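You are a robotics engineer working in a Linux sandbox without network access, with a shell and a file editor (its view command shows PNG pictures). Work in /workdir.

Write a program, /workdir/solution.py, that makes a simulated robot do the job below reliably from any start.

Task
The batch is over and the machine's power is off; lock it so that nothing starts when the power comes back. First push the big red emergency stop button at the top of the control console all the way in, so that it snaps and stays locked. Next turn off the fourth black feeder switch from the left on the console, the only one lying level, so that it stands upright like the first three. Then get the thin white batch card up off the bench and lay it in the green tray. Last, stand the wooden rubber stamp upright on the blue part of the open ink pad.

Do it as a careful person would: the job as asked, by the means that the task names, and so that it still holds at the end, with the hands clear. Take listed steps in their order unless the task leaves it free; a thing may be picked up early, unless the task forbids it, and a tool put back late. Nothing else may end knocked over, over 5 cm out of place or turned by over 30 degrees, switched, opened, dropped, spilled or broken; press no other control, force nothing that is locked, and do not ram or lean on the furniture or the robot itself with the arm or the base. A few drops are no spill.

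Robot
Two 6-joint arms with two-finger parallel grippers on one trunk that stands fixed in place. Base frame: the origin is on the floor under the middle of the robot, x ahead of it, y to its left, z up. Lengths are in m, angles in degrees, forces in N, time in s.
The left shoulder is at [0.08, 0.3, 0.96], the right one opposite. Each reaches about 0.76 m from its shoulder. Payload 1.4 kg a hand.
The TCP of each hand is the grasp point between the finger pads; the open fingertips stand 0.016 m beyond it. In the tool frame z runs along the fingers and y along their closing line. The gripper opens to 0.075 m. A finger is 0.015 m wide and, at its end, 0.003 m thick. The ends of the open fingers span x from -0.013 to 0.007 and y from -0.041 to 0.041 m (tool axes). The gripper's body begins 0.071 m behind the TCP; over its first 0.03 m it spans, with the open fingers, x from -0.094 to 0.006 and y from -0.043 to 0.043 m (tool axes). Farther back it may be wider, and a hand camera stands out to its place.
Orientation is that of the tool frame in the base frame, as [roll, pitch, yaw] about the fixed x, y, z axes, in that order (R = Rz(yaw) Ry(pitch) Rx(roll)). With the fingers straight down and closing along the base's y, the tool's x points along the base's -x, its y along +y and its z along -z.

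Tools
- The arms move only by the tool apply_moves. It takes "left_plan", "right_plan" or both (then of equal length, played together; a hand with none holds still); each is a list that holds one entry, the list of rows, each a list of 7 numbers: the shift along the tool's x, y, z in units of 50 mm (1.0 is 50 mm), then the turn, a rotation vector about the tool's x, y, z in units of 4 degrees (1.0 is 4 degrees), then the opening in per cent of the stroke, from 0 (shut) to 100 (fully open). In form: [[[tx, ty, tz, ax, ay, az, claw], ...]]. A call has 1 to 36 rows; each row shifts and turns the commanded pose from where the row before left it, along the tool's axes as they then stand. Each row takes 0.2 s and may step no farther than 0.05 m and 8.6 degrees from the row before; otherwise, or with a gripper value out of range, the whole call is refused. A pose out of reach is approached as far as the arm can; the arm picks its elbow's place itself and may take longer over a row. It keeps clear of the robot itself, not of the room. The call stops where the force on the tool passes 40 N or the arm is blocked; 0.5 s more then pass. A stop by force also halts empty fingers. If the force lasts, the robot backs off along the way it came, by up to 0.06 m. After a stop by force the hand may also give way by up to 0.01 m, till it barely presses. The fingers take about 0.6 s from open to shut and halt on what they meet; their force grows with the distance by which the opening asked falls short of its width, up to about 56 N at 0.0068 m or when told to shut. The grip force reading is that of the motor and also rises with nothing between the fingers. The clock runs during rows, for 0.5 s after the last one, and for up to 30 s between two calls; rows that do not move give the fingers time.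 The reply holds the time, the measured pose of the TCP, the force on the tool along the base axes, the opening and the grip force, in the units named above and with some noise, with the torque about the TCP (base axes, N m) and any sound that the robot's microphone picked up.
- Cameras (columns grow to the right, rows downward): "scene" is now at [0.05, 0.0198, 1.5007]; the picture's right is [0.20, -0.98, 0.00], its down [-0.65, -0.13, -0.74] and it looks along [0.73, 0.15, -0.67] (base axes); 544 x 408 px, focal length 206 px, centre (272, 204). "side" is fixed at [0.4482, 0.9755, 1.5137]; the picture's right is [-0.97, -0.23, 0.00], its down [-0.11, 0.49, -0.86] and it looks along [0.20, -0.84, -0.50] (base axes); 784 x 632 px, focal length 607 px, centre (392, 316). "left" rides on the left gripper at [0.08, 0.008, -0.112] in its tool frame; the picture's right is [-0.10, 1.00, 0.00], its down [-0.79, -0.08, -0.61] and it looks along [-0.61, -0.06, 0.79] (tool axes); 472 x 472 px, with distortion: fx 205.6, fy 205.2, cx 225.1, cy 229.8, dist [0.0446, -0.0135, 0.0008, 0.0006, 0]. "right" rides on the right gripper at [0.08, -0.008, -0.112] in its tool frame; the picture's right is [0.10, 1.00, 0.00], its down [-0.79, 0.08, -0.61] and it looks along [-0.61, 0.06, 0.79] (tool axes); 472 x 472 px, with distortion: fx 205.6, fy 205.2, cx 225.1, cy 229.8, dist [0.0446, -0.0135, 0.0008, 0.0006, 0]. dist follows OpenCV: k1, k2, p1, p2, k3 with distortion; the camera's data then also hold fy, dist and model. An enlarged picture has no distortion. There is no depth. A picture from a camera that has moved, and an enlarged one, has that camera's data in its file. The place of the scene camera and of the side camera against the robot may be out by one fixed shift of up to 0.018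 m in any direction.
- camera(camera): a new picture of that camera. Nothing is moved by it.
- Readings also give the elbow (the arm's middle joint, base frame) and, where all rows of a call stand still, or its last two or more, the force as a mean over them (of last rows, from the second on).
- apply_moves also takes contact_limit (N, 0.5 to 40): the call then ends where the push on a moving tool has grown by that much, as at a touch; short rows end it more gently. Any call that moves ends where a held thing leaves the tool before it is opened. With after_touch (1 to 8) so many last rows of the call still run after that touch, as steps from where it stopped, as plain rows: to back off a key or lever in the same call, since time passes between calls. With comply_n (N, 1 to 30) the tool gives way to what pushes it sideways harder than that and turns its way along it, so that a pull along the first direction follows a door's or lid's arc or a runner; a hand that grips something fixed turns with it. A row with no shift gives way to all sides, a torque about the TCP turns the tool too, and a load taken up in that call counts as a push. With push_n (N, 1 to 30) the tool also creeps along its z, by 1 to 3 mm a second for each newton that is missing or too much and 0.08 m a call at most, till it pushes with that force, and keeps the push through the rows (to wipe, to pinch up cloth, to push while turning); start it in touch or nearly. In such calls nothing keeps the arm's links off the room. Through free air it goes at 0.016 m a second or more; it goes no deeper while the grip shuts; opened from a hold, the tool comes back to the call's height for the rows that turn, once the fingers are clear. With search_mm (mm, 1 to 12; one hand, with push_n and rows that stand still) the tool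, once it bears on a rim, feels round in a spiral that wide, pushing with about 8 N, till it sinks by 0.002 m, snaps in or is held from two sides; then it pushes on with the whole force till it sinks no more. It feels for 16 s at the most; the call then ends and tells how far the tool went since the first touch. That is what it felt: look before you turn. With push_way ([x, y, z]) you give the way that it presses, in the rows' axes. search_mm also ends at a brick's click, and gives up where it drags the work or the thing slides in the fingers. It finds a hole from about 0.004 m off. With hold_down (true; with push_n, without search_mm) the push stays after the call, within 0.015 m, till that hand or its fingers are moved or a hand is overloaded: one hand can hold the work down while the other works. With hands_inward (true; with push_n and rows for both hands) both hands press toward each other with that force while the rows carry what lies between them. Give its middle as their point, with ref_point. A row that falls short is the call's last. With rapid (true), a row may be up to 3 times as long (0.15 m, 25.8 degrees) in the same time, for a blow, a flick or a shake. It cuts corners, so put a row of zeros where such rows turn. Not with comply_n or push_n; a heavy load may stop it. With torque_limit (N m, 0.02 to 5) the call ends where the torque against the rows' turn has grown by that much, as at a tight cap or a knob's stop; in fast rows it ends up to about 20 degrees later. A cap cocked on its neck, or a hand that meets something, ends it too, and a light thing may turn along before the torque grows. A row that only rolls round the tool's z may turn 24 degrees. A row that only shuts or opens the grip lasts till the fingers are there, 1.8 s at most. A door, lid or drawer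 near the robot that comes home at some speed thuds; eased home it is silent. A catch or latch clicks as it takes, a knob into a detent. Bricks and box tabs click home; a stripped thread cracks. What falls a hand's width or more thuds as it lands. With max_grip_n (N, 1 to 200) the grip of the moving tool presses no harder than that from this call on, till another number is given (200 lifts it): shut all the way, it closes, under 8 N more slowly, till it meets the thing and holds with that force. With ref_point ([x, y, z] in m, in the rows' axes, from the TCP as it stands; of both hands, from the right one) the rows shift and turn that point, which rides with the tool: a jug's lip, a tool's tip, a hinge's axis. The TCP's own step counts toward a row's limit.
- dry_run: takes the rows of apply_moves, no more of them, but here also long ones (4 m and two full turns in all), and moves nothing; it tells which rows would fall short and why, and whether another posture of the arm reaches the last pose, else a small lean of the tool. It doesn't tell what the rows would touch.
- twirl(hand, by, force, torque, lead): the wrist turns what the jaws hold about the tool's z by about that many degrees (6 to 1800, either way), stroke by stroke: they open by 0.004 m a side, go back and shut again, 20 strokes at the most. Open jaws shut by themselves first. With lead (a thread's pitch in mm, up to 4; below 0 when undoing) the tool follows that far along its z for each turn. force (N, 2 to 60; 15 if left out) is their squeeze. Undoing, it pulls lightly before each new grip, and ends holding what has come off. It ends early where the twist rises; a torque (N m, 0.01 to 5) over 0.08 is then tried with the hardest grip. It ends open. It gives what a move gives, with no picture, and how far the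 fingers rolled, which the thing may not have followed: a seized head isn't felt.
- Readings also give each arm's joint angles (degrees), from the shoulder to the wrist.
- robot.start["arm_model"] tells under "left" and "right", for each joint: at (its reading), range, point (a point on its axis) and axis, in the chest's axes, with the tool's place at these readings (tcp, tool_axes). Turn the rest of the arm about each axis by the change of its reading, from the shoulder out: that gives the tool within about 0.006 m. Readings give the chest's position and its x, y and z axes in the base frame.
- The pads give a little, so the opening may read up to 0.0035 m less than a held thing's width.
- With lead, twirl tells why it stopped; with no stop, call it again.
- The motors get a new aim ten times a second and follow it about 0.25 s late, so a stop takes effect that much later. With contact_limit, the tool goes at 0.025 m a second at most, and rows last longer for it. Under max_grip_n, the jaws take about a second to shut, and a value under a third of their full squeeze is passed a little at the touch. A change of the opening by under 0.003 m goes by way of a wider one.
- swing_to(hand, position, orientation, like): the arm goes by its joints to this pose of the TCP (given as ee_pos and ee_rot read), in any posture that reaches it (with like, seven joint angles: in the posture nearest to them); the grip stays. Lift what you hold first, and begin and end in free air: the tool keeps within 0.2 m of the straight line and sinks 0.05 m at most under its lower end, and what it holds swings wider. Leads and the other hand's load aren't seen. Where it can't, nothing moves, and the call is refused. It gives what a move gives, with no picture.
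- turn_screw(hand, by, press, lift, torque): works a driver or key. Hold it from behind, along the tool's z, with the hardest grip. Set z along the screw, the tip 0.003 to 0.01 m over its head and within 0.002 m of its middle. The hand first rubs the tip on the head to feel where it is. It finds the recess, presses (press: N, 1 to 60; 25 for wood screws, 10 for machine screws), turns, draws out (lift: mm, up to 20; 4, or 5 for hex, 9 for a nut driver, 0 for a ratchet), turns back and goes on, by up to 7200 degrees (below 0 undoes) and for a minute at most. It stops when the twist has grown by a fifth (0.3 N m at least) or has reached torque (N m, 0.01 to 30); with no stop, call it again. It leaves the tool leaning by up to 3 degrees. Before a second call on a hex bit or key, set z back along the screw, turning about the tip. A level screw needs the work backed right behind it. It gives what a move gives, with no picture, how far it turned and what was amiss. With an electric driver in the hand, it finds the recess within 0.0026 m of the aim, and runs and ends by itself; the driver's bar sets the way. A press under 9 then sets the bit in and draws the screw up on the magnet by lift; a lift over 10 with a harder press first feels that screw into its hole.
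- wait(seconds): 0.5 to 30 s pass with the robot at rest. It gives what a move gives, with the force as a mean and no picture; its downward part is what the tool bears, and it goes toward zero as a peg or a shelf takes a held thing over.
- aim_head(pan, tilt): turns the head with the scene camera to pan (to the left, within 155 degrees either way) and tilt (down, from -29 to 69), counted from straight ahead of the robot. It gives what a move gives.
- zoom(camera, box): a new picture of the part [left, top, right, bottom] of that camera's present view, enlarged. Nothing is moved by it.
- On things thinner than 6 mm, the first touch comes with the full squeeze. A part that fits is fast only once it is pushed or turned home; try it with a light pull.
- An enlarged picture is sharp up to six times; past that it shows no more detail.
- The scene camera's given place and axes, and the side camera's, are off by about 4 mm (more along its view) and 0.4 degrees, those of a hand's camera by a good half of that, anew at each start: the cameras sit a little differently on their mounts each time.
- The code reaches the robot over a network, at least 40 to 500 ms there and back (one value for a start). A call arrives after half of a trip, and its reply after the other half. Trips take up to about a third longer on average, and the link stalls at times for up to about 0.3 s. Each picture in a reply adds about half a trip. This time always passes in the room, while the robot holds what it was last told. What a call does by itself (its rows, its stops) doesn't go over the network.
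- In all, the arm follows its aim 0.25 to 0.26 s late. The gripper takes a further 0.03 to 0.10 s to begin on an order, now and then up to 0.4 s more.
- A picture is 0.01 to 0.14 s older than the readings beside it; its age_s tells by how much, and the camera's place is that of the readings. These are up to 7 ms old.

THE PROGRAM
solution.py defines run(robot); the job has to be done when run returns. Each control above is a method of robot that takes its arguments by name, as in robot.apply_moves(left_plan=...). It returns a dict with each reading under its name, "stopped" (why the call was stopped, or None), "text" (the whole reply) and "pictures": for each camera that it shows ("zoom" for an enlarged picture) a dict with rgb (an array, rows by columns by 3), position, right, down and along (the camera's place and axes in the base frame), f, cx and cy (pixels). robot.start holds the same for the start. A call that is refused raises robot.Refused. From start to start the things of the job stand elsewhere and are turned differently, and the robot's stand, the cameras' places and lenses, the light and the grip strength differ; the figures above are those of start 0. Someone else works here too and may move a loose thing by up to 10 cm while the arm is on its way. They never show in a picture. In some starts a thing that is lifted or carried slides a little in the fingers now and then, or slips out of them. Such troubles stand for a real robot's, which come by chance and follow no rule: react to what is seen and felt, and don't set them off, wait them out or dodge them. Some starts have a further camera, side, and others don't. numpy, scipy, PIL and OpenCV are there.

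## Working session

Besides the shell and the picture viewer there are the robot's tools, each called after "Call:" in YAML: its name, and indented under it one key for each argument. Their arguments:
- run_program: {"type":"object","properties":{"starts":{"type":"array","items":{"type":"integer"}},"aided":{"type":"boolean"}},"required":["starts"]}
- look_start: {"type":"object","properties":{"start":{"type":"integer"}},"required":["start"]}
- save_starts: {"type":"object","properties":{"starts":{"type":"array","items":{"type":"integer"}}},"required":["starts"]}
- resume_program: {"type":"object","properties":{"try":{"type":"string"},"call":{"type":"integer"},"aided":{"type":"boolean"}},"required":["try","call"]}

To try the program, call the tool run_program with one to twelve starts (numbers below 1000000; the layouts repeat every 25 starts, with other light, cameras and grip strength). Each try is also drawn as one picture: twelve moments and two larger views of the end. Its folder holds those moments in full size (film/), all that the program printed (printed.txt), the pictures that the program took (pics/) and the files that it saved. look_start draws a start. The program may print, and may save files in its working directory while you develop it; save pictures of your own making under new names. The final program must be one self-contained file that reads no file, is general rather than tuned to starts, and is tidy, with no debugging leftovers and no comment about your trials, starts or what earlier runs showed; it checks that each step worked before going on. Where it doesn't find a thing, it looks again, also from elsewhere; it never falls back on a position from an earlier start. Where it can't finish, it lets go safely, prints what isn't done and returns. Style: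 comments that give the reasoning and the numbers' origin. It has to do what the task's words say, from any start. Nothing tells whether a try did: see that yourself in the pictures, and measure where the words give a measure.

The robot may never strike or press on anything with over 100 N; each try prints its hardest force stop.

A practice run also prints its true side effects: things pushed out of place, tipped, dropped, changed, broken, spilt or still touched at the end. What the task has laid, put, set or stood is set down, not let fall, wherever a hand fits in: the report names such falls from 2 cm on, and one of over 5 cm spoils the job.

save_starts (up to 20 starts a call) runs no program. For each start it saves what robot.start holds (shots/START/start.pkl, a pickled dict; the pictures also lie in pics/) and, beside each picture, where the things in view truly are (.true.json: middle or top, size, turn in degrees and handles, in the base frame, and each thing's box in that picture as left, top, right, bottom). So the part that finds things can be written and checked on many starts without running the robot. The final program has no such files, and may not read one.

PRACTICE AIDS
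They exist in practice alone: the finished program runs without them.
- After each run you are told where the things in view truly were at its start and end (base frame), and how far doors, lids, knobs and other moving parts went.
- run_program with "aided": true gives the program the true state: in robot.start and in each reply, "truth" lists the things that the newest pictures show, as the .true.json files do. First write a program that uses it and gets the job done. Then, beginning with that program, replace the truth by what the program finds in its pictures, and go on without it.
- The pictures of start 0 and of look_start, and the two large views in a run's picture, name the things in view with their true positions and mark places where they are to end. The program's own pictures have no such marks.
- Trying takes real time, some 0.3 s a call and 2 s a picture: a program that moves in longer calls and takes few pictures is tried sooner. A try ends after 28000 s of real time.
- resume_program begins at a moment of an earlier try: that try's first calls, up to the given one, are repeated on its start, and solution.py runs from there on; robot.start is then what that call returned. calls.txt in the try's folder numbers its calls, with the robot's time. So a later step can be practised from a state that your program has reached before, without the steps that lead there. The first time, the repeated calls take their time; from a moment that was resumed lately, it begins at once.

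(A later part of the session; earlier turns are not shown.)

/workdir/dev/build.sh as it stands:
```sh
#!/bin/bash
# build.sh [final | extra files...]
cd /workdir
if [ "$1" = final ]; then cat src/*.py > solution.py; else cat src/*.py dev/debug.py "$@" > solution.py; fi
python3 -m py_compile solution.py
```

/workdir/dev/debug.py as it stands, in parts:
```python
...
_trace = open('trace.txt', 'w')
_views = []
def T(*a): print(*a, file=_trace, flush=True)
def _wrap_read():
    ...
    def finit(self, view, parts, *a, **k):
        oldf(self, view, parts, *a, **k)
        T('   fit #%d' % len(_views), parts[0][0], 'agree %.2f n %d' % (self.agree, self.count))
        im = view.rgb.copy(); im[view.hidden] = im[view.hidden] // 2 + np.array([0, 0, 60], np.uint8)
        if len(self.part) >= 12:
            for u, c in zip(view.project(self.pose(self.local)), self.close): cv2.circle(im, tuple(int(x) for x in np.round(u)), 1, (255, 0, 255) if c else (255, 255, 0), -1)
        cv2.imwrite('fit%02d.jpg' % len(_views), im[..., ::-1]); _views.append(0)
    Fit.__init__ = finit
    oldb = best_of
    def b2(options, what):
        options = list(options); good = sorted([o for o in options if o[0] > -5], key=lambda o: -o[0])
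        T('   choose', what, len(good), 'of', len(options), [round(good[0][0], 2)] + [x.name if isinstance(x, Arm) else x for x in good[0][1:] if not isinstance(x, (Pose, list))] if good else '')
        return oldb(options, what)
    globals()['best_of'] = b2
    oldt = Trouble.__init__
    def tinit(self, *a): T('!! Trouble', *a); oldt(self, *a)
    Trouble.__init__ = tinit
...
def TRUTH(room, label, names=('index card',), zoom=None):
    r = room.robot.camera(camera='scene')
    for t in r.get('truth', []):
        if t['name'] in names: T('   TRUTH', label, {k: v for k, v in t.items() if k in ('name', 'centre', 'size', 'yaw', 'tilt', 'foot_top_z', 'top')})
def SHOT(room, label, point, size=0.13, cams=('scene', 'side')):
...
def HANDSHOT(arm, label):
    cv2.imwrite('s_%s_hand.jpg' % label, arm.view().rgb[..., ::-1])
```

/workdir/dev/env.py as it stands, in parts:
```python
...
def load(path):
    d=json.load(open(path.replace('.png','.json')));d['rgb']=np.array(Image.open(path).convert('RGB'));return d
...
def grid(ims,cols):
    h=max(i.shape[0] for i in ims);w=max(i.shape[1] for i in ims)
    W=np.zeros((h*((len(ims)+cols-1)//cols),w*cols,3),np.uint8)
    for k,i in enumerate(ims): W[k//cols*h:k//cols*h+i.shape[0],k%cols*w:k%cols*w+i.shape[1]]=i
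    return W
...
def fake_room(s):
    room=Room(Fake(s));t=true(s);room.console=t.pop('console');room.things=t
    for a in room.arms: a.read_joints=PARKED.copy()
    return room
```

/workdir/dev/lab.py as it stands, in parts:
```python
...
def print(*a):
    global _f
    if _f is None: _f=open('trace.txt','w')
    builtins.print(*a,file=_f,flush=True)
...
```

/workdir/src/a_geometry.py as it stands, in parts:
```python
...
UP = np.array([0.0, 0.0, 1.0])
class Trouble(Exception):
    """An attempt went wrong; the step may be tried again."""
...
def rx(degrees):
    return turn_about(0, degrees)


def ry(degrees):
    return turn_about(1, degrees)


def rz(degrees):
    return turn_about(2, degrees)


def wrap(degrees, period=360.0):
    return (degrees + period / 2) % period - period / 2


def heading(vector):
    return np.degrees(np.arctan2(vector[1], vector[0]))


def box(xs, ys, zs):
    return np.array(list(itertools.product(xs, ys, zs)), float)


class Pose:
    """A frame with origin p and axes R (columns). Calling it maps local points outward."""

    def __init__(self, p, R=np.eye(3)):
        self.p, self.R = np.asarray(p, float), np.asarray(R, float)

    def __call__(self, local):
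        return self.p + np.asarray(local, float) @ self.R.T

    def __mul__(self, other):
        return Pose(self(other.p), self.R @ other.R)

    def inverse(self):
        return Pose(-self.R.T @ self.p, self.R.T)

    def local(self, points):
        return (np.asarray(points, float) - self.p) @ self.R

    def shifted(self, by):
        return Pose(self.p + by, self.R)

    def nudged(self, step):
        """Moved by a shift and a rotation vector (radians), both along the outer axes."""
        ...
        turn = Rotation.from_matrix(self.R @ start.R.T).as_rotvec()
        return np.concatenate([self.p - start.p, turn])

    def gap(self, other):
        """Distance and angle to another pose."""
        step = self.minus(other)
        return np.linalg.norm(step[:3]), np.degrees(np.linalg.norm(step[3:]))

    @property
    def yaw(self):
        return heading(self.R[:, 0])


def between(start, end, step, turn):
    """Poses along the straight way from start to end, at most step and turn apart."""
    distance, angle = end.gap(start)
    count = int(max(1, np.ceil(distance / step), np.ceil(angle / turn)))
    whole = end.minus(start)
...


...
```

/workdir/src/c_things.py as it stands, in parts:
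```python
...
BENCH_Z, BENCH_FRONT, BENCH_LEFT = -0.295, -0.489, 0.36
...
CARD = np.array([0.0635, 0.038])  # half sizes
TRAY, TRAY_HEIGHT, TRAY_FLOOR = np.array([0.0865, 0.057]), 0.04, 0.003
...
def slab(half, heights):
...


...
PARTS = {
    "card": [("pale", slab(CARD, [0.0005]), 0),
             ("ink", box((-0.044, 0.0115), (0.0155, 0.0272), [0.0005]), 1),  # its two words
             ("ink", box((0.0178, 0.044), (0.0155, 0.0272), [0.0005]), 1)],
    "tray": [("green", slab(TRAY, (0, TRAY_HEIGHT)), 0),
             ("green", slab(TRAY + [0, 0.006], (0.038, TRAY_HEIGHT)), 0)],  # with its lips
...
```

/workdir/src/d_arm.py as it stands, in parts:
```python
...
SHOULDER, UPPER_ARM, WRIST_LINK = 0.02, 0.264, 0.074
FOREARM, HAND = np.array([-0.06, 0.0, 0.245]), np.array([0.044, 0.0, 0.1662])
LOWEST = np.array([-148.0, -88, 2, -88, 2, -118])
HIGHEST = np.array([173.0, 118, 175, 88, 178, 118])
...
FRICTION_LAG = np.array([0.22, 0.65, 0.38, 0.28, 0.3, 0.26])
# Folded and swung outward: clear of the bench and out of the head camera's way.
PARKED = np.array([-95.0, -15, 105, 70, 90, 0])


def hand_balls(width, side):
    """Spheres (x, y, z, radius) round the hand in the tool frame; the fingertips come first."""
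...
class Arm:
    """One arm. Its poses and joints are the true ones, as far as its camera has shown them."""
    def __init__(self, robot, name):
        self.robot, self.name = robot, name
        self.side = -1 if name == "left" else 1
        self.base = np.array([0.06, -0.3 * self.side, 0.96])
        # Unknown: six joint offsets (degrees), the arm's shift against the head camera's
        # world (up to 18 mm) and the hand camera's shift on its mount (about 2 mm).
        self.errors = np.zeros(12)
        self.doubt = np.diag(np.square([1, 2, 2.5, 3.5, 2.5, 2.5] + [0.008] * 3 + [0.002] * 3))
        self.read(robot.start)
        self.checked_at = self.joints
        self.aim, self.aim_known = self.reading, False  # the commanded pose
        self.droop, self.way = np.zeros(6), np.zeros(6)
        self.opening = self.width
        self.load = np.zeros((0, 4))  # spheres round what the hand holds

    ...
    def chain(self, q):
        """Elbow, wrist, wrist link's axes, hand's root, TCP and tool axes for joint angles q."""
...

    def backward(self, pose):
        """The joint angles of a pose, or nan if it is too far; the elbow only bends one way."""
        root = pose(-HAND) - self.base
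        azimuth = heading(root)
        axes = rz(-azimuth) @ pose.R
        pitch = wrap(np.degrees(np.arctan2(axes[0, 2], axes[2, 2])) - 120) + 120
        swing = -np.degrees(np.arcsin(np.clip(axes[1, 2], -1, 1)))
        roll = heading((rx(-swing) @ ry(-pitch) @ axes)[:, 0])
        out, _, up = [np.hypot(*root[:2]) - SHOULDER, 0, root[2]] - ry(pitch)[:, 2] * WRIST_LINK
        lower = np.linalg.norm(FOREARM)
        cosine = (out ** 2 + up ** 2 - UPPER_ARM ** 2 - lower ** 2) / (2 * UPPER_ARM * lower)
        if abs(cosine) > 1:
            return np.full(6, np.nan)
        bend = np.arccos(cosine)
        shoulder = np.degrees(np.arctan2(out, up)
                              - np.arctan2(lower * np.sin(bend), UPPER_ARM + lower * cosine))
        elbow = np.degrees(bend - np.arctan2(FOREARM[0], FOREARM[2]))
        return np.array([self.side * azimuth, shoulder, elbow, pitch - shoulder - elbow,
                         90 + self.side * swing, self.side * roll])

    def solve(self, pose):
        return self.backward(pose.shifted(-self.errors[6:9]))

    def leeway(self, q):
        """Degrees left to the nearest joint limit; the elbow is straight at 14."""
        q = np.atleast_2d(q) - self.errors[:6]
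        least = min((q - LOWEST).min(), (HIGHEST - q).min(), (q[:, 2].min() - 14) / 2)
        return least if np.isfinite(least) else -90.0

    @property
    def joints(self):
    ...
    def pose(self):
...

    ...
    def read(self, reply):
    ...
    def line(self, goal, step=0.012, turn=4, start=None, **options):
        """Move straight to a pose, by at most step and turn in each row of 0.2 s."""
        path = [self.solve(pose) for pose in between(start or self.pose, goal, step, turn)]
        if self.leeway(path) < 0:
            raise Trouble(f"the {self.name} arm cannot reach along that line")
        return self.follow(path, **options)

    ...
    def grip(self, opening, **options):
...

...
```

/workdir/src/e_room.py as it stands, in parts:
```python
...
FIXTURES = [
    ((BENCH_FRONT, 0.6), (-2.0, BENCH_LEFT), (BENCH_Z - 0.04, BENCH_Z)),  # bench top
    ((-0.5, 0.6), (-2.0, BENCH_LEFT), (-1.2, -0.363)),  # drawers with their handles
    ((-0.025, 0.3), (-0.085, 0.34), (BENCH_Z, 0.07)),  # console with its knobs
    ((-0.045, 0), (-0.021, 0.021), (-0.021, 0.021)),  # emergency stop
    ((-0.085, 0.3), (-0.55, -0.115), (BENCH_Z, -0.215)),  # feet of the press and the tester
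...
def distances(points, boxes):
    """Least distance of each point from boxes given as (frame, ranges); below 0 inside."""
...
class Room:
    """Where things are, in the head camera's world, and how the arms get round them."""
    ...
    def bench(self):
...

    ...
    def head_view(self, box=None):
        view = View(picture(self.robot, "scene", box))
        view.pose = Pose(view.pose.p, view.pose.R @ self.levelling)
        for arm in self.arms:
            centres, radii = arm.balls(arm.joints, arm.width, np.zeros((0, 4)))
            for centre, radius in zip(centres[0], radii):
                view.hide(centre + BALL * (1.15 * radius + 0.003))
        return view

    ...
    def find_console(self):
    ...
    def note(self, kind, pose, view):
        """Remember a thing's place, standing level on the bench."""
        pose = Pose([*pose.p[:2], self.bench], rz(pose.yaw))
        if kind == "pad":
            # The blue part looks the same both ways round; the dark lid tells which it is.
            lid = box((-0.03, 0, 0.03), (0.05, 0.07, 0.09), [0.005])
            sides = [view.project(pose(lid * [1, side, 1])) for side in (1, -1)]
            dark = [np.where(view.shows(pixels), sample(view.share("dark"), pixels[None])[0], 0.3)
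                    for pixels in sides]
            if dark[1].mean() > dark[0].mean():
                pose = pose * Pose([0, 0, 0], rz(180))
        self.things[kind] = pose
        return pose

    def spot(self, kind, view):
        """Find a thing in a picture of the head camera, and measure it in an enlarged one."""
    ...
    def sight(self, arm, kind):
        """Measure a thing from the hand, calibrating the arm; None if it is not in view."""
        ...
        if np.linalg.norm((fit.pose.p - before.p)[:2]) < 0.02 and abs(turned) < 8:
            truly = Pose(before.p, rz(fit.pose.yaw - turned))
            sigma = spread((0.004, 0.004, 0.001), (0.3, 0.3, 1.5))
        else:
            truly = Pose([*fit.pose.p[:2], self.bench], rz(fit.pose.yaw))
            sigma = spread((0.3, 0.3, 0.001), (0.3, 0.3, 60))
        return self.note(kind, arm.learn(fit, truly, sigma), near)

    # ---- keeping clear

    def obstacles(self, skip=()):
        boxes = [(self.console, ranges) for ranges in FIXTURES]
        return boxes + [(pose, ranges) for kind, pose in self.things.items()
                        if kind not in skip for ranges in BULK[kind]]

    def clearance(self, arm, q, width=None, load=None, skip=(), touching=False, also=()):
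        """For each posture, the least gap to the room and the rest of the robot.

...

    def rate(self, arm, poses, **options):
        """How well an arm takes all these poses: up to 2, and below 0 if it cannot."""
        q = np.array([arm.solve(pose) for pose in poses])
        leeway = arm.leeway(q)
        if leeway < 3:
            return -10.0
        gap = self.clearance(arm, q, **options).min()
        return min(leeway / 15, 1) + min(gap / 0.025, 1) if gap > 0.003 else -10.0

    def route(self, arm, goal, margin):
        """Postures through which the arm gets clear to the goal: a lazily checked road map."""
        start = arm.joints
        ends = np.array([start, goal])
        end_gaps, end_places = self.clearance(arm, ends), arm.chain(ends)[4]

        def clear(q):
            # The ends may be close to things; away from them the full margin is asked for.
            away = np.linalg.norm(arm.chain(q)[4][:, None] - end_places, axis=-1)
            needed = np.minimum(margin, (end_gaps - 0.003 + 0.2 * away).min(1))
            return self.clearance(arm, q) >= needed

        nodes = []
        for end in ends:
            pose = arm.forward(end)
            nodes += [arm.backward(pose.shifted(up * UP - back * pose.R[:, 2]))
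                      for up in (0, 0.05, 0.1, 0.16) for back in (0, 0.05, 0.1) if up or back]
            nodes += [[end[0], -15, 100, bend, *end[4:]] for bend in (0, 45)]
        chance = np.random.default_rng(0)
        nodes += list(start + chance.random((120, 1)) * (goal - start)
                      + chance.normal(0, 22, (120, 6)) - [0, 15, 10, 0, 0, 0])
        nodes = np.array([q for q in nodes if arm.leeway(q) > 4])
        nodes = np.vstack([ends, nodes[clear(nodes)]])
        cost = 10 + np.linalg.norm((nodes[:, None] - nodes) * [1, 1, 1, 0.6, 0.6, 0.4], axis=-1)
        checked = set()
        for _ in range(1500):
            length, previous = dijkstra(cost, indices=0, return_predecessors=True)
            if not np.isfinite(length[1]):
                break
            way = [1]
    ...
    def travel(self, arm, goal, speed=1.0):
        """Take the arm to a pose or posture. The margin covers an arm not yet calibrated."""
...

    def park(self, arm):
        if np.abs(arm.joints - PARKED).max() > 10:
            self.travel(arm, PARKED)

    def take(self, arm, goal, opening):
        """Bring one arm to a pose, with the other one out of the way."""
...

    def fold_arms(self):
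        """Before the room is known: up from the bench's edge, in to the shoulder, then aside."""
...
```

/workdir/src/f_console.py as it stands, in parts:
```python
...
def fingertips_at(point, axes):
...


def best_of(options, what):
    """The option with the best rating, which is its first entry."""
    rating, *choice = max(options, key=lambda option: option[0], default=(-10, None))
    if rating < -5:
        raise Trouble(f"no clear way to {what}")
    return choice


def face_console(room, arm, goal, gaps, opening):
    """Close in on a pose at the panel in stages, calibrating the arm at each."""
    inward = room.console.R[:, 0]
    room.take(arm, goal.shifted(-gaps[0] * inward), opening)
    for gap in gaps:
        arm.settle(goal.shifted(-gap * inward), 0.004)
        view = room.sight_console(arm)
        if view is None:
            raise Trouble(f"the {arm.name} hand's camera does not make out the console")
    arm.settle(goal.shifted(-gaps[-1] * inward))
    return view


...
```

```bash
cd /workdir && python3 - <<'E'
def sub(f,a,b):
    s=open(f).read(); assert s.count(a)==1,(f,a,s.count(a)); open(f,'w').write(s.replace(a,b))
f='src/a_geometry.py'
sub(f,'''    return np.degrees(np.arctan2(vector[1], vector[0]))''','''    x, y = np.moveaxis(vector, -1, 0)[:2]
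    return np.degrees(np.arctan2(y, x))


def apply(matrices, vectors):
    return (matrices @ np.asarray(vectors, float)[..., None])[..., 0]


def combinations(*values):
    """One array for each argument; together they run through all combinations."""
    return [grid.ravel() for grid in np.meshgrid(*values, indexing="ij")]''')
sub(f,'''    """A frame with origin p and axes R (columns). Calling it maps local points outward."""

    def __init__(self, p, R=np.eye(3)):
        self.p, self.R = np.asarray(p, float), np.asarray(R, float)

    def __call__(self, local):
        return self.p + np.asarray(local, float) @ self.R.T

    def __mul__(self, other):
        return Pose(self(other.p), self.R @ other.R)

    def inverse(self):
        return Pose(-self.R.T @ self.p, self.R.T)
''','''    """A frame with origin p and axes R (columns), or a stack of such frames.

    Calling it maps local points outward.
    """

    def __init__(self, p=np.zeros(3), R=np.eye(3)):
        stack = np.broadcast_shapes(np.shape(p)[:-1], np.shape(R)[:-2])
        self.p = np.broadcast_to(np.asarray(p, float), stack + (3,))
        self.R = np.broadcast_to(np.asarray(R, float), stack + (3, 3))

    def __call__(self, local):
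        origin = self.p[..., None, :] if np.ndim(local) > 1 else self.p
        return origin + np.asarray(local, float) @ np.swapaxes(self.R, -1, -2)

    def __getitem__(self, index):
        return Pose(self.p[index], self.R[index])

    def __mul__(self, other):
        return Pose(self.p + apply(self.R, other.p), self.R @ other.R)

    def inverse(self):
        back = np.swapaxes(self.R, -1, -2)
        return Pose(-apply(back, self.p), back)
''')
sub(f,'''        return heading(self.R[:, 0])''','''        return heading(self.R[..., 0])''')
f='src/d_arm.py'
s=open(f).read()
a=s.index('    def backward(self, pose):');b=s.index('    def solve(self, pose):')
s=s[:a]+'''    def backward(self, pose):
        """The joint angles of poses, nan where too far; the elbow only bends one way."""
        root = pose(-HAND) - self.base
        azimuth = heading(root)
        axes = rz(-azimuth) @ pose.R
        pitch = wrap(np.degrees(np.arctan2(axes[..., 0, 2], axes[..., 2, 2])) - 120) + 120
        swing = -np.degrees(np.arcsin(np.clip(axes[..., 1, 2], -1, 1)))
        roll = heading((rx(-swing) @ ry(-pitch) @ axes)[..., 0])
        wrist = apply(rz(-azimuth), root) - ry(pitch)[..., 2] * WRIST_LINK
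        out, up = wrist[..., 0] - SHOULDER, wrist[..., 2]
        lower = np.linalg.norm(FOREARM)
        cosine = (out ** 2 + up ** 2 - UPPER_ARM ** 2 - lower ** 2) / (2 * UPPER_ARM * lower)
        bend = np.arccos(np.where(np.abs(cosine) > 1, np.nan, cosine))
        shoulder = np.degrees(np.arctan2(out, up)
                              - np.arctan2(lower * np.sin(bend), UPPER_ARM + lower * cosine))
        elbow = np.degrees(bend - np.arctan2(FOREARM[0], FOREARM[2]))
        return np.stack([self.side * azimuth, shoulder, elbow, pitch - shoulder - elbow,
                         90 + self.side * swing, self.side * roll], -1)

'''+s[b:]
a=s.index('    def leeway(self, q):');b=s.index('    @property\n    def joints')
s=s[:a]+'''    def leeway(self, q):
        """Degrees left to the nearest joint limit; the elbow is straight at 14."""
        q = np.asarray(q) - self.errors[:6]
        least = np.minimum(np.minimum(q - LOWEST, HIGHEST - q).min(-1), (q[..., 2] - 14) / 2)
        return np.nan_to_num(least, nan=-90.0)

'''+s[b:]
s=s.replace("if self.leeway(path) < 0:","if self.leeway(path).min() < 0:")
open(f,'w').write(s)
f='src/e_room.py'
s=open(f).read()
a=s.index('    def rate(self');b=s.index('    def route(self')
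s=s[:a]+'''    def rate(self, arm, poses, **options):
        """How well an arm takes all these poses, for each of their stack: 0 to 2, or -inf."""
        q = np.array([np.atleast_2d(arm.solve(pose)) for pose in poses])
        leeway = arm.leeway(q).min(0)
        gap = np.zeros(len(leeway))
        reached = leeway > 3
        if reached.any():
            gap[reached] = np.min([self.clearance(arm, each[reached], **options) for each in q], 0)
        rating = np.minimum(leeway / 15, 1) + np.minimum(gap / 0.025, 1)
        return np.where(gap > 0.003, rating, -np.inf)

    def choose(self, what, rating_of, arms=None):
        """The arm and the number of the option that are rated best."""
        arms = arms or self.arms
        ratings = np.array([rating_of(arm) for arm in arms])
        if not np.isfinite(ratings).any():
            raise Trouble(f"no clear way to {what}")
        which, option = np.unravel_index(np.argmax(ratings), ratings.shape)
        return arms[which], option

'''+s[b:]
s=s.replace("nodes = np.array([q for q in nodes if arm.leeway(q) > 4])","nodes = np.array(nodes)[arm.leeway(nodes) > 4]")
s=s.replace("pose * Pose([0, 0, 0], rz(180))","pose * Pose(R=rz(180))")
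open(f,'w').write(s)
f='src/f_console.py'
s=open(f).read()
a=s.index('def best_of');b=s.index('def face_console')
s=s[:a]+s[b:]
open(f,'w').write(s)
f='dev/debug.py'
s=open(f).read()
a=s.index('    oldb = best_of');b=s.index('    oldt = Trouble')
s=s[:a]+'''    oldb = Room.choose
    def b2(self, what, rating_of, arms=None):
        got = {}
        def f(arm): got[arm.name] = np.asarray(rating_of(arm)); return got[arm.name]
        try: r = oldb(self, what, f, arms)
        finally: T('   choose', what, {k: (int(np.isfinite(v).sum()), len(v), round(float(v.max()), 2) if len(v) else None) for k, v in got.items()})
        return r
    Room.choose = b2
    oldfo = Arm.follow
    def follow(self, path, free=True, **o):
        q0 = self.read_joints.copy(); d0 = self.droop.copy(); r = oldfo(self, path, free, **o)
        _moves.append((self.name, free, r, q0, np.asarray(path)[-1] - self.errors[:6], self.backward(self.aim), self.read_joints.copy(), self.way.copy(), d0, self.aim_known)); _pickle.dump(_moves, open('moves.pkl', 'wb'))
        return r
    Arm.follow = follow
'''+s[b:]
s=s.replace("_views = []","_views = []; _moves = []")
open(f,'w').write(s)
E
cat > src/g_card.py <<'E'
# ---------------------------------------------------------------------------- the card
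# It is too thin to be picked off the bench, and it must not be squeezed edge to edge. So a
# fingertip slides it over the bench's edge, and the hand pinches the overhang face to face.

CARD_INSET = 0.014  # its middle stays this far from the edge, so that it cannot tip off
PINCH_OPENING, RELEASE_OPENING = 0.024, 0.012
CARD_CORNERS = slab(CARD, [0.0])
CARD_POINTS = box(np.linspace(-1, 1, 9), np.linspace(-1, 1, 6), [0]) * [*CARD, 0]
TRAY_INSIDE = TRAY - 0.003
TRAY_WALLS = [((-0.0865, 0.0865), ys, (0, TRAY_HEIGHT)) for ys in ((-0.063, -0.054), (0.054, 0.063))]
TRAY_WALLS += [(xs, (-0.057, 0.057), (0, TRAY_HEIGHT)) for xs in ((-0.0865, -0.0835), (0.0835, 0.0865))]


def card_balls(held):
    """Spheres over the card as it lies in the hand."""
    points = held(box(np.linspace(-0.054, 0.054, 5), (-0.028, 0, 0.028), [0]))
    return np.column_stack([points, np.full(len(points), 0.012)])


def card_radius(angle):
    """From the card's middle to its rim, at an angle to its long side."""
    angle = np.radians(angle)
    return 1 / np.maximum(np.abs(np.cos(angle)) / CARD[0], np.abs(np.sin(angle)) / CARD[1])


def pinch_pose(card, angle, pitch, roll, bite=0.022):
    """The fingers above and below the card, pointing at its middle and a bite in from its rim."""
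    ahead = card.R @ rz(angle)
    tips = card.p - ahead[..., 0] * np.expand_dims(card_radius(angle) - bite, -1)
    return fingertips_at(tips, ahead @ ry(90 + pitch) @ rz(roll))


def lay_pose(room, arm, held):
    """Rating and pose of the flattest way to hold the card in the tray, its far end down."""
    tray, hand = room.things["tray"], held.inverse()
    turn, skew, tilt, along, across = combinations(
        (0, 180, 6, -6, 174, 186), range(-45, 46, 15), range(15, 71, 5), (-1, 0, 1), (-1, 0, 1))
    # Lying flat it keeps 8 mm from the walls; it is tilted up about its far corner or side.
    corners = Pose(R=rz(turn))(CARD_CORNERS)
    shift = np.stack([along, across], 1) * (TRAY_INSIDE - 0.008 - corners.max(1)[:, :2])
    downhill = rz(turn + heading(hand.R[:, 2]) + skew)
    foot = corners[np.arange(len(turn)), apply(corners, downhill[..., 0]).argmax(1)]
    tilting = downhill @ ry(tilt) @ np.swapaxes(downhill, 1, 2)
    middle = np.column_stack([shift, np.full(len(turn), TRAY_FLOOR)])
    cards = Pose(middle + foot - apply(tilting, foot), tilting @ rz(turn))
    inside = (np.abs(cards(CARD_CORNERS)[..., :2]) < TRAY_INSIDE - 0.007).all((1, 2))
    cards = cards[inside & (arm.leeway(arm.solve(tray * cards * hand)) > 3)]
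    balls = hand_balls(RELEASE_OPENING, arm.side)
    walls = [(Pose(), ranges) for ranges in TRAY_WALLS]
    gaps = (distances((cards * hand)(balls[:, :3]), walls) - balls[:, 3]).min(1)
    merit = np.where(gaps > 0.001, 100 * np.minimum(gaps, 0.008) - 80 * cards.p[:, 2], -np.inf)
    best = np.argsort(-merit)[:60]
    if not len(best):
        return -np.inf, None
    poses = tray * cards[best] * hand
    ratings = merit[best] + room.rate(arm, [poses, poses.shifted(0.05 * UP)], skip=["tray"],
                                      width=RELEASE_OPENING, load=NO_LOAD, touching=True)
    return ratings.max(), poses[ratings.argmax()]


class Pinches:
    """The ways to pinch a card at the edge, from 10 degree steps round it."""

    def __init__(self, room, card):
        self.card = card
        square = 10 * round((room.console.yaw - card.yaw) / 10)
        self.angle, self.pitch, self.roll = combinations(
            square + np.arange(-40, 41, 10), (0, 6, 12, 18), (90, -90))
        slant = np.radians(card.yaw + self.angle - room.console.yaw)
        # The fingertips, 15 mm wide, stop 4 mm short of the bench.
        inset = room.console.local(card.p)[0] - BENCH_FRONT
        room_left = card_radius(self.angle) - (inset + 0.004) / np.cos(slant)
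        self.bite = np.minimum(room_left - 0.007 * np.abs(np.tan(slant)), 0.022)
        self.poses = pinch_pose(card, self.angle, self.pitch, self.roll, self.bite)
        back = self.poses * Pose([0, 0, -0.035])
        stations = [self.poses, back, back.shifted(0.06 * UP), self.poses.shifted(0.06 * UP)]
        merit = np.where(self.bite > 0.011, 60 * self.bite - self.pitch / 30, -np.inf)
        self.rating = {arm: merit + room.rate(arm, stations, width=PINCH_OPENING, touching=True)
                       for arm in room.arms}


class Lays(dict):
    """Ratings of laying the card by arm, angle of the pinch and roll, worked out as needed."""

    def __init__(self, room):
        super().__init__()
        self.room = room

    def __missing__(self, key):
        arm, angle, roll = key
        self[key] = lay_pose(self.room, arm, pinch_pose(Pose(), angle, 0, roll).inverse())[0]
        return self[key]

    def after(self, pinches, arm, turn=0):
        """Ratings of the pinches with the laying that follows, if the card is turned first."""
        return np.array([rating + self[arm, (angle - turn) % 180, roll] if rating > 0 else -np.inf
                         for rating, angle, roll
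                         in zip(pinches.rating[arm], pinches.angle, pinches.roll)])
E
sed -i 's/^PARKED = np.array/NO_LOAD = np.zeros((0, 4))\n&/' src/d_arm.py && python3 - <<'E'
s=open('/workdir/src/d_arm.py').read()
s=s.replace("""# Folded and swung outward: clear of the bench and out of the head camera's way.
NO_LOAD = np.zeros((0, 4))
PARKED = np.array([-95.0, -15, 105, 70, 90, 0])""","""# Folded and swung outward: clear of the bench and out of the head camera's way.
PARKED = np.array([-95.0, -15, 105, 70, 90, 0])
NO_LOAD = np.zeros((0, 4))""").replace("self.load = np.zeros((0, 4))","self.load = NO_LOAD")
open('/workdir/src/d_arm.py','w').write(s)
s=open('/workdir/src/e_room.py').read()
open('/workdir/src/e_room.py','w').write(s.replace("np.zeros((0, 4))","NO_LOAD"))
E
cat > dev/p1.py <<'E'
exec(open('dev/env.py').read())
import time
for s in [int(a) for a in sys.argv[1:]] or range(25):
    room=fake_room(s);c=room.console;L=c.inverse()*room.things['card'];t0=time.time()
    lays=Lays(room);out=[]
    for turn in (0,-30,30,-60,60,90):
        best=(-99,'X')
        for dy in (0,-0.05,0.05):
            P=Pinches(room,c*Pose([BENCH_FRONT+CARD_INSET,L.p[1]+dy,BENCH_Z],L.R))
            for arm in room.arms:
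                r=lays.after(P,arm,turn);i=r.argmax()
                if r[i]>best[0]:
                    held=pinch_pose(Pose(),P.angle[i]-turn,0,P.roll[i]).inverse();_,lp=lay_pose(room,arm,held)
                    best=(r[i],'%s%d ph%d b%d h%d %.1f+%.1f'%(arm.name[0],dy*100,P.pitch[i],P.bite[i]*1000,((lp*held).p[2]-0.88)*1000,P.rating[arm][i],r[i]-P.rating[arm][i]))
        out.append('%d: %s'%(turn,best[1]))
    print(s,'%.0fs'%(time.time()-t0),' | '.join(out))
E
python3 dev/p1.py
```

```text
0 1s 0: X | -30: l5 ph12 b22 h30 2.7+0.3 | 30: r5 ph0 b22 h38 2.5+-0.7 | -60: r5 ph0 b22 h33 2.5+0.1 | 60: r5 ph0 b22 h29 2.5+0.4 | 90: r5 ph0 b22 h29 2.5+0.4
1 1s 0: r0 ph6 b16 h30 2.8+0.2 | -30: l5 ph18 b12 h43 1.5+-1.1 | 30: l-5 ph18 b20 h30 2.6+0.3 | -60: l0 ph18 b16 h39 2.4+-0.4 | 60: r0 ph0 b16 h36 2.9+-0.1 | 90: r5 ph0 b12 h34 2.7+0.0
2 1s 0: r0 ph18 b22 h33 2.7+0.1 | -30: r0 ph18 b22 h34 2.7+0.0 | 30: r0 ph18 b22 h29 2.7+0.4 | -60: r0 ph18 b22 h34 2.7+0.0 | 60: r5 ph18 b22 h30 2.7+0.3 | 90: r-5 ph18 b22 h41 2.4+-0.6
3 1s 0: r5 ph12 b22 h30 2.9+0.3 | -30: r-5 ph6 b22 h30 3.1+0.3 | 30: r-5 ph6 b22 h36 3.1+-0.1 | -60: r-5 ph18 b22 h30 2.7+0.3 | 60: r5 ph6 b22 h37 3.1+-0.2 | 90: r-5 ph18 b22 h30 2.7+0.3
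4 1s 0: r-5 ph6 b22 h34 3.1+0.0 | -30: r-5 ph6 b22 h29 3.0+0.4 | 30: r-5 ph6 b22 h34 3.1+0.0 | -60: r-5 ph6 b22 h29 3.0+0.4 | 60: r0 ph6 b22 h46 3.1+-1.1 | 90: r-5 ph6 b22 h40 3.0+-0.4
5 1s 0: r0 ph18 b22 h33 2.7+0.1 | -30: r-5 ph18 b22 h41 2.4+-0.8 | 30: r0 ph18 b22 h29 2.7+0.4 | -60: r-5 ph18 b22 h34 2.4+-0.1 | 60: r0 ph18 b22 h32 2.7+0.2 | 90: r5 ph18 b22 h33 2.7+-0.2
6 1s 0: r5 ph18 b19 h29 2.1+0.1 | -30: r5 ph18 b18 h30 2.5+0.3 | 30: r-5 ph18 b20 h45 2.2+-1.9 | -60: r0 ph18 b18 h29 2.5+0.4 | 60: r0 ph18 b18 h39 2.5+-0.4 | 90: r0 ph18 b18 h33 2.5+0.1
7 1s 0: r-5 ph0 b21 h30 2.8+0.3 | -30: r-5 ph0 b21 h45 2.8+-0.9 | 30: r-5 ph0 b21 h30 2.8+0.3 | -60: l-5 ph18 b15 h34 2.3+0.0 | 60: r-5 ph0 b15 h34 2.9+0.0 | 90: l5 ph18 b22 h29 2.6+0.4
8 1s 0: r0 ph18 b22 h36 2.7+-0.1 | -30: r0 ph18 b22 h39 2.7+-1.0 | 30: r5 ph18 b22 h30 2.7+0.3 | -60: r-5 ph18 b22 h45 2.4+-0.9 | 60: r5 ph18 b22 h29 2.7+0.4 | 90: r5 ph18 b22 h29 2.7+0.4
9 1s 0: l-5 ph18 b20 h30 2.6+0.3 | -30: r-5 ph0 b20 h30 3.2+0.2 | 30: l-5 ph18 b20 h30 2.6+0.2 | -60: r-5 ph0 b20 h33 3.2+0.1 | 60: r-5 ph0 b22 h34 2.8+0.0 | 90: r-5 ph0 b20 h36 3.2+-0.1
10 1s 0: r5 ph12 b22 h34 2.9+0.0 | -30: r0 ph12 b22 h37 2.9+-0.2 | 30: r0 ph12 b22 h30 2.9+0.3 | -60: r5 ph6 b17 h43 2.7+-0.7 | 60: r0 ph6 b22 h36 3.1+-0.1 | 90: r-5 ph6 b22 h30 2.8+0.3
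11 1s 0: r5 ph0 b22 h30 3.3+0.3 | -30: r0 ph0 b22 h33 3.3+0.1 | 30: r0 ph0 b21 h30 2.9+0.2 | -60: r0 ph0 b22 h34 3.3+0.0 | 60: r-5 ph6 b22 h29 3.1+0.4 | 90: r0 ph6 b22 h30 3.1+0.3
12 1s 0: r-5 ph6 b22 h29 3.1+0.4 | -30: r-5 ph6 b22 h27 3.1+0.1 | 30: r-5 ph0 b22 h34 3.3+0.0 | -60: r-5 ph0 b22 h45 2.8+-0.9 | 60: r-5 ph0 b22 h33 3.3+-0.3 | 90: l-5 ph18 b22 h34 2.7+0.0
13 1s 0: r-5 ph18 b22 h30 2.7+0.3 | -30: l5 ph18 b22 h37 2.7+-0.2 | 30: r5 ph6 b22 h30 3.1+0.3 | -60: l0 ph18 b22 h30 2.7+0.3 | 60: r5 ph6 b22 h30 3.1+0.3 | 90: r5 ph12 b22 h29 2.9+0.4
14 1s 0: r-5 ph18 b22 h41 2.7+-0.5 | -30: r5 ph18 b14 h29 1.7+0.4 | 30: r0 ph18 b22 h34 2.7+0.0 | -60: r0 ph18 b22 h29 2.7+0.4 | 60: r0 ph18 b22 h34 2.7+0.0 | 90: r-5 ph18 b22 h30 2.7+0.3
15 1s 0: X | -30: X | 30: r0 ph12 b22 h33 2.8+-0.2 | -60: r5 ph6 b13 h36 2.4+-0.2 | 60: r-5 ph18 b22 h33 2.7+0.1 | 90: r-5 ph6 b22 h34 3.1+0.0
16 1s 0: r-5 ph12 b22 h29 2.9+0.4 | -30: r-5 ph12 b22 h29 2.9+0.4 | 30: r0 ph12 b22 h30 2.9+0.3 | -60: r0 ph12 b22 h29 2.9+0.4 | 60: r-5 ph6 b16 h33 2.8+0.1 | 90: r0 ph12 b22 h29 2.9+0.4
17 1s 0: r-5 ph12 b22 h29 2.7+0.4 | -30: r-5 ph12 b22 h29 2.7+0.4 | 30: r-5 ph18 b19 h30 2.6+0.2 | -60: r-5 ph12 b22 h29 2.7+0.3 | 60: r5 ph18 b11 h33 1.9+-0.5 | 90: r-5 ph12 b22 h38 2.7+-0.4
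18 1s 0: l0 ph18 b22 h29 2.7+0.4 | -30: r5 ph0 b16 h30 3.0+0.2 | 30: r0 ph6 b22 h33 3.1+0.1 | -60: r0 ph0 b22 h29 3.3+0.4 | 60: r0 ph0 b22 h34 3.3+0.0 | 90: r0 ph0 b22 h33 3.3+0.1
19 1s 0: r-5 ph0 b22 h34 3.3+0.0 | -30: r-5 ph6 b22 h29 3.1+0.4 | 30: r-5 ph0 b22 h34 3.3+0.0 | -60: r-5 ph6 b22 h29 3.1+0.4 | 60: r-5 ph0 b22 h33 3.3+0.1 | 90: r0 ph0 b22 h33 3.3+0.1
20 1s 0: r0 ph18 b22 h30 2.7+0.3 | -30: r5 ph6 b22 h36 3.1+-0.1 | 30: r5 ph6 b22 h30 3.0+0.3 | -60: r5 ph6 b22 h30 2.8+0.3 | 60: r5 ph12 b22 h29 2.9+0.4 | 90: r5 ph6 b22 h30 2.8+0.3
21 1s 0: r0 ph12 b22 h36 2.9+-0.1 | -30: r5 ph6 b22 h29 3.1+0.3 | 30: r5 ph6 b22 h36 3.0+-0.1 | -60: r5 ph6 b22 h29 3.1+0.4 | 60: r0 ph6 b22 h30 3.1+0.3 | 90: r5 ph6 b22 h29 3.1+0.4
22 1s 0: r0 ph12 b22 h29 2.9+0.4 | -30: r0 ph12 b22 h29 2.9+0.4 | 30: r-5 ph6 b18 h30 2.9+0.3 | -60: r5 ph6 b22 h30 2.9+0.1 | 60: r0 ph18 b22 h34 2.7+-0.2 | 90: r0 ph12 b22 h38 2.7+-0.3
23 1s 0: r-5 ph0 b21 h30 2.9+0.3 | -30: r5 ph0 b12 h33 2.7+0.1 | 30: r-5 ph0 b21 h30 2.9+0.3 | -60: r-5 ph0 b18 h30 3.1+0.3 | 60: r-5 ph0 b18 h36 3.1+-0.1 | 90: r-5 ph0 b18 h36 3.1+-0.1
24 1s 0: r5 ph0 b22 h33 3.2+0.1 | -30: r-5 ph18 b21 h30 2.7+0.1 | 30: r5 ph6 b22 h30 3.1+0.3 | -60: r0 ph12 b22 h34 2.9+0.0 | 60: r5 ph6 b22 h30 3.1+0.3 | 90: r5 ph12 b22 h29 2.9+0.4
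```

```bash
cd /workdir && python3 - <<'E'
s=open('src/g_card.py').read()
a=s.index('class Pinches:');b=s.index('class Lays')
s=s[:a]+'''class Pinches:
    """The ways to pinch a card at the edge, every 10 degrees, and to turn it there by so much."""

    def __init__(self, room, card, turn=0):
        self.card, self.turn = card, turn
        square = 10 * round((room.console.yaw - card.yaw) / 10)
        self.angle, self.pitch, self.roll = combinations(
            square + np.arange(-40, 41, 10), (0, 6, 12, 18), (90, -90))
        slant = wrap(card.yaw + self.angle - room.console.yaw)
        slant = np.radians(np.minimum(np.maximum(np.abs(slant), np.abs(slant + turn)), 80))
        # The fingertips, 15 mm wide, stop 4 mm short of the bench.
        inset = room.console.local(card.p)[0] - BENCH_FRONT
        free = card_radius(self.angle) - (inset + 0.004) / np.cos(slant) - 0.007 * np.tan(slant)
        self.bite = np.minimum(free, 0.022)
        stations = []
        for part in {0, turn / 2, turn}:
            pose = pinch_pose(card * Pose(R=rz(part)), self.angle, self.pitch, self.roll, self.bite)
            back = pose * Pose([0, 0, -0.035])
            stations += [pose, back, back.shifted(0.06 * UP), pose.shifted(0.06 * UP)]
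        merit = np.where(self.bite > 0.011, 60 * self.bite - self.pitch / 30, -np.inf)
        self.rating = {arm: merit + room.rate(arm, stations, width=PINCH_OPENING, touching=True)
                       for arm in room.arms}


class Lays(dict):
    """Ratings of laying the card by arm, angle of the pinch and roll, worked out as needed."""

    def __init__(self, room):
        super().__init__()
        self.room = room

    def __missing__(self, key):
        arm, angle, roll = key
        self[key] = lay_pose(self.room, arm, pinch_pose(Pose(), angle, 0, roll).inverse())[0]
        return self[key]

    def after(self, pinches, arm):
        """Ratings of the pinches together with the laying that follows."""
        return np.array([rating + self[arm, angle % 180, roll] if rating > 0 else -np.inf
                         for rating, angle, roll
                         in zip(pinches.rating[arm], pinches.angle, pinches.roll)])

    def prospect(self, card):
        """The best that can be done with a card that lies so; less if it must be turned first."""
        pinches = Pinches(self.room, card)
        return max(max(self.after(pinches, arm).max(), pinches.rating[arm].max() - 3)
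                   for arm in self.room.arms)


def slide_card(room, lays):
    """Press a fingertip on the card and draw it to the edge. It does not turn on the way."""
    console, card = room.console, room.things["card"]
    inward = console.R[:, 0]
    loose = room.obstacles()[len(FIXTURES):]
    options = []
    for aside in (0, -0.04, 0.04, -0.08, 0.08, -0.12, 0.12):
        place = console([BENCH_FRONT + CARD_INSET, console.local(card.p)[1] + aside, BENCH_Z])
        way = Pose(np.linspace(card.p, place, 12), card.R)
        gaps = distances(way(CARD_POINTS) + 0.002 * UP, loose).min(1)
        if gaps.min() >= min(0.008, gaps[0] - 0.001) and console.local(place)[1] < BENCH_LEFT - 0.06:
            merit = lays.prospect(way[-1]) + 50 * min(gaps[3:].min(), 0.025) - 4 * abs(aside)
            options.append((merit, place))
    merit, place = max(options, key=lambda option: option[0], default=(-np.inf, None))
    if merit == -np.inf:
        raise Trouble("the card has no free way to the bench's edge")

    # The fingertip presses 12 mm behind the card's middle, so it stays well on the bench.
    yaw, pitch, roll = combinations(range(-90, 91, 15), (180, 170, 160, 150, 140), (0, 60, -60))
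    axes = console.R @ rz(yaw) @ ry(pitch) @ rz(roll)

    def press(middle, axes, height):
        return fingertips_at(middle + 0.012 * inward + height * UP, axes)

    stations = [press(card.p, axes, 0.07), press(card.p, axes, 0), press(place, axes, 0),
                press(place, axes, 0.04), press((card.p + place) / 2, axes, 0)]
    arm, i = room.choose("the card", lambda arm: room.rate(arm, stations, width=0, touching=True)
                         - (180 - pitch) / 60 - np.abs(yaw) / 300 - np.abs(roll) / 200)
    room.take(arm, stations[0][i], 0.0)
    room.confirm(arm, "card", 0.015)
    arm.line(press(card.p, axes[i], 0.025))
    card = room.confirm(arm, "card", 0.015)
    # The arm is a spring of about 1 N a millimetre: aiming 6 mm too low presses enough.
    down, end = (press(middle, axes[i], -0.005) for middle in (card.p, place))
    arm.line(down, step=0.005, free=False)
    arm.line(end, step=0.006, start=down, free=False)
    # The hand trails under the friction, and catches up with the card as the push fades.
    arm.line(end.shifted(0.01 * UP), step=0.002, start=end, free=False)
    arm.line(end.shifted(0.05 * UP))


def pinch_card(room, arm, pinches, i):
    """Take the card and raise its near end; gives its pose in the hand."""
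    angle, pitch, roll, bite = (values[i] for values in
                                (pinches.angle, pinches.pitch, pinches.roll, pinches.bite))
    behind = Pose([0, 0, -0.035])
    pose = pinch_pose(pinches.card, angle, pitch, roll, bite)
    room.take(arm, (pose * behind).shifted(0.06 * UP), PINCH_OPENING)
    card = room.confirm(arm, "card", 0.006)
    card = card * Pose(R=rz(180 * round(wrap(card.yaw - pinches.card.yaw) / 180)))
    pose = pinch_pose(card, angle, pitch, roll, bite)
    arm.line(pose * behind)
    arm.line(pose, step=0.004, start=pose * behind)
    # Tilt it about its far end to match the fingers, so that they do not bend it.
    held = pinch_pose(card, angle, 0, roll, bite).inverse() * card
    far = (CARD_CORNERS @ rz(angle)[:, 0]).max()
    hinge = card * Pose(R=rz(angle)) * Pose([far, 0, 0])
    raised = hinge * Pose(R=ry(pitch)) * hinge.inverse() * card
    if pitch:
        arm.line(raised * held.inverse(), step=0.004)
    arm.grip(0, max_grip_n=40)
    arm.load = card_balls(held)
    return held


def lay_card(room, arm, held):
    inward = room.console.R[:, 0]
    arm.line(arm.pose.shifted(0.02 * UP), step=0.005)
    rating, pose = lay_pose(room, arm, held)
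    room.carry(arm, pose.shifted(0.05 * UP))
    SHOT(room, 'hover', arm.pose.p); HANDSHOT(arm, 'hover'); TRUTH(room, 'hover'); T('held est', (arm.pose * held).p, (arm.pose * held).yaw)
    room.sight(arm, "tray")
    rating, pose = lay_pose(room, arm, held)
    arm.line(pose.shifted(0.03 * UP), step=0.005)
    arm.line(pose, step=0.003)
    SHOT(room, 'down', arm.pose.p); HANDSHOT(arm, 'down'); TRUTH(room, 'down'); T('held est', (arm.pose * held).p, (arm.pose * held).yaw)
    arm.grip(RELEASE_OPENING)
    arm.load = NO_LOAD
    SHOT(room, 'open', arm.pose.p); TRUTH(room, 'open')
    arm.line(pose * Pose([0, 0, -0.015]), step=0.003)
    TRUTH(room, 'back1')
    arm.line(pose * Pose([0, 0, -0.035]), step=0.003)
    SHOT(room, 'back', arm.pose.p); TRUTH(room, 'back')
    arm.line(arm.pose.shifted(0.05 * UP))
'''
open('src/g_card.py','w').write(s)
s=open('src/e_room.py').read()
s=s.replace('''    # ---- keeping clear
''','''    def confirm(self, arm, kind, within):
        """The thing's pose as the hand sees it, provided that it still lies where it lay."""
        before = self.things[kind]
        pose = self.sight(arm, kind)
        if pose is None:
            raise Trouble(f"the {arm.name} hand's camera does not see the {kind}")
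        if np.linalg.norm(pose.p - before.p) > within or abs(wrap(pose.yaw - before.yaw, 180)) > 6:
            raise Trouble(f"the {kind} is no longer where it was")
        return pose

    # ---- keeping clear
''')
s=s.replace('''    def park(self, arm):''','''    def carry(self, arm, goal):
        """Carry a thing low and over the bench, where a slip does the least harm."""
        start, inward = arm.pose, self.console.R[:, 0]
        overhang = max(0, BENCH_FRONT + 0.06 - self.console.local(start(arm.load[:, :3].mean(0)))[0])
        for height in max(start.p[2], goal.p[2]) + np.arange(0, 0.15, 0.02):
            corners = [start, start.shifted((height - start.p[2]) * UP + overhang * inward),
                       goal.shifted((height - goal.p[2]) * UP), goal]
            path = np.array([arm.solve(pose) for a, b in zip(corners, corners[1:])
                             for pose in between(a, b, 0.012, 4)])
            if arm.leeway(path).min() > 2 and np.abs(np.diff(path, axis=0)).max() < 15:
                if self.keeps_clear(arm, path[[0, -1]], 0.02)(path).all():
                    stopped = arm.follow(path)
                    if stopped:
                        raise Trouble(f"the {arm.name} arm was stopped on its way: {stopped}")
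                    return
        self.travel(arm, goal, 0.5)

    def park(self, arm):''')
s=s.replace('''    def route(self, arm, goal, margin):''','''    def keeps_clear(self, arm, ends, margin):
        """A test for postures on a way. Its ends may be close to things; the rest may not."""
        end_gaps, end_places = self.clearance(arm, ends), arm.chain(ends)[4]

        def clear(q):
            away = np.linalg.norm(arm.chain(q)[4][:, None] - end_places, axis=-1)
            needed = np.minimum(margin, (end_gaps - 0.003 + 0.2 * away).min(1))
            return self.clearance(arm, q) >= needed

        return clear

    def route(self, arm, goal, margin):''')
a=s.index("        end_gaps, end_places = self.clearance(arm, ends), arm.chain(ends)[4]",s.index('def route'));b=s.index("        nodes = []\n")
s=s[:a]+"        clear = self.keeps_clear(arm, ends, margin)\n"+s[b:]
open('src/e_room.py','w').write(s)
E
cat > dev/x2.py <<'E'
def run(robot):
    room=Room(robot);room.fold_arms();room.find_console();T(room.console.p,room.console.yaw)
    v=room.head_view()
    for k in PARTS: room.spot(k,v)
    TRUTH(room,'start')
    lays=Lays(room)
    for k in range(3):
        slide_card(room,lays)
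        for a in room.arms: room.park(a)
        TRUTH(room,'dragged')
        card=room.spot('card',room.head_view())
        if room.console.local(card.p)[0]-BENCH_FRONT<0.02: break
    SHOT(room,'dragged',card.p)
    P=Pinches(room,card)
    arm,i=room.choose('pinch',lambda arm: lays.after(P,arm))
    T('pinch',arm.name,P.angle[i],P.pitch[i],P.roll[i],P.bite[i])
    held=pinch_card(room,arm,P,i)
    SHOT(room,'pinch',card.p);HANDSHOT(arm,'pinch');TRUTH(room,'pinched');T('held est',(arm.pose*held).p)
    lay_card(room,arm,held)
    room.park(arm)
    SHOT(room,'end',room.things['tray'].p);TRUTH(room,'end')
E
dev/build.sh dev/x2.py
```

```text
(no output)
```

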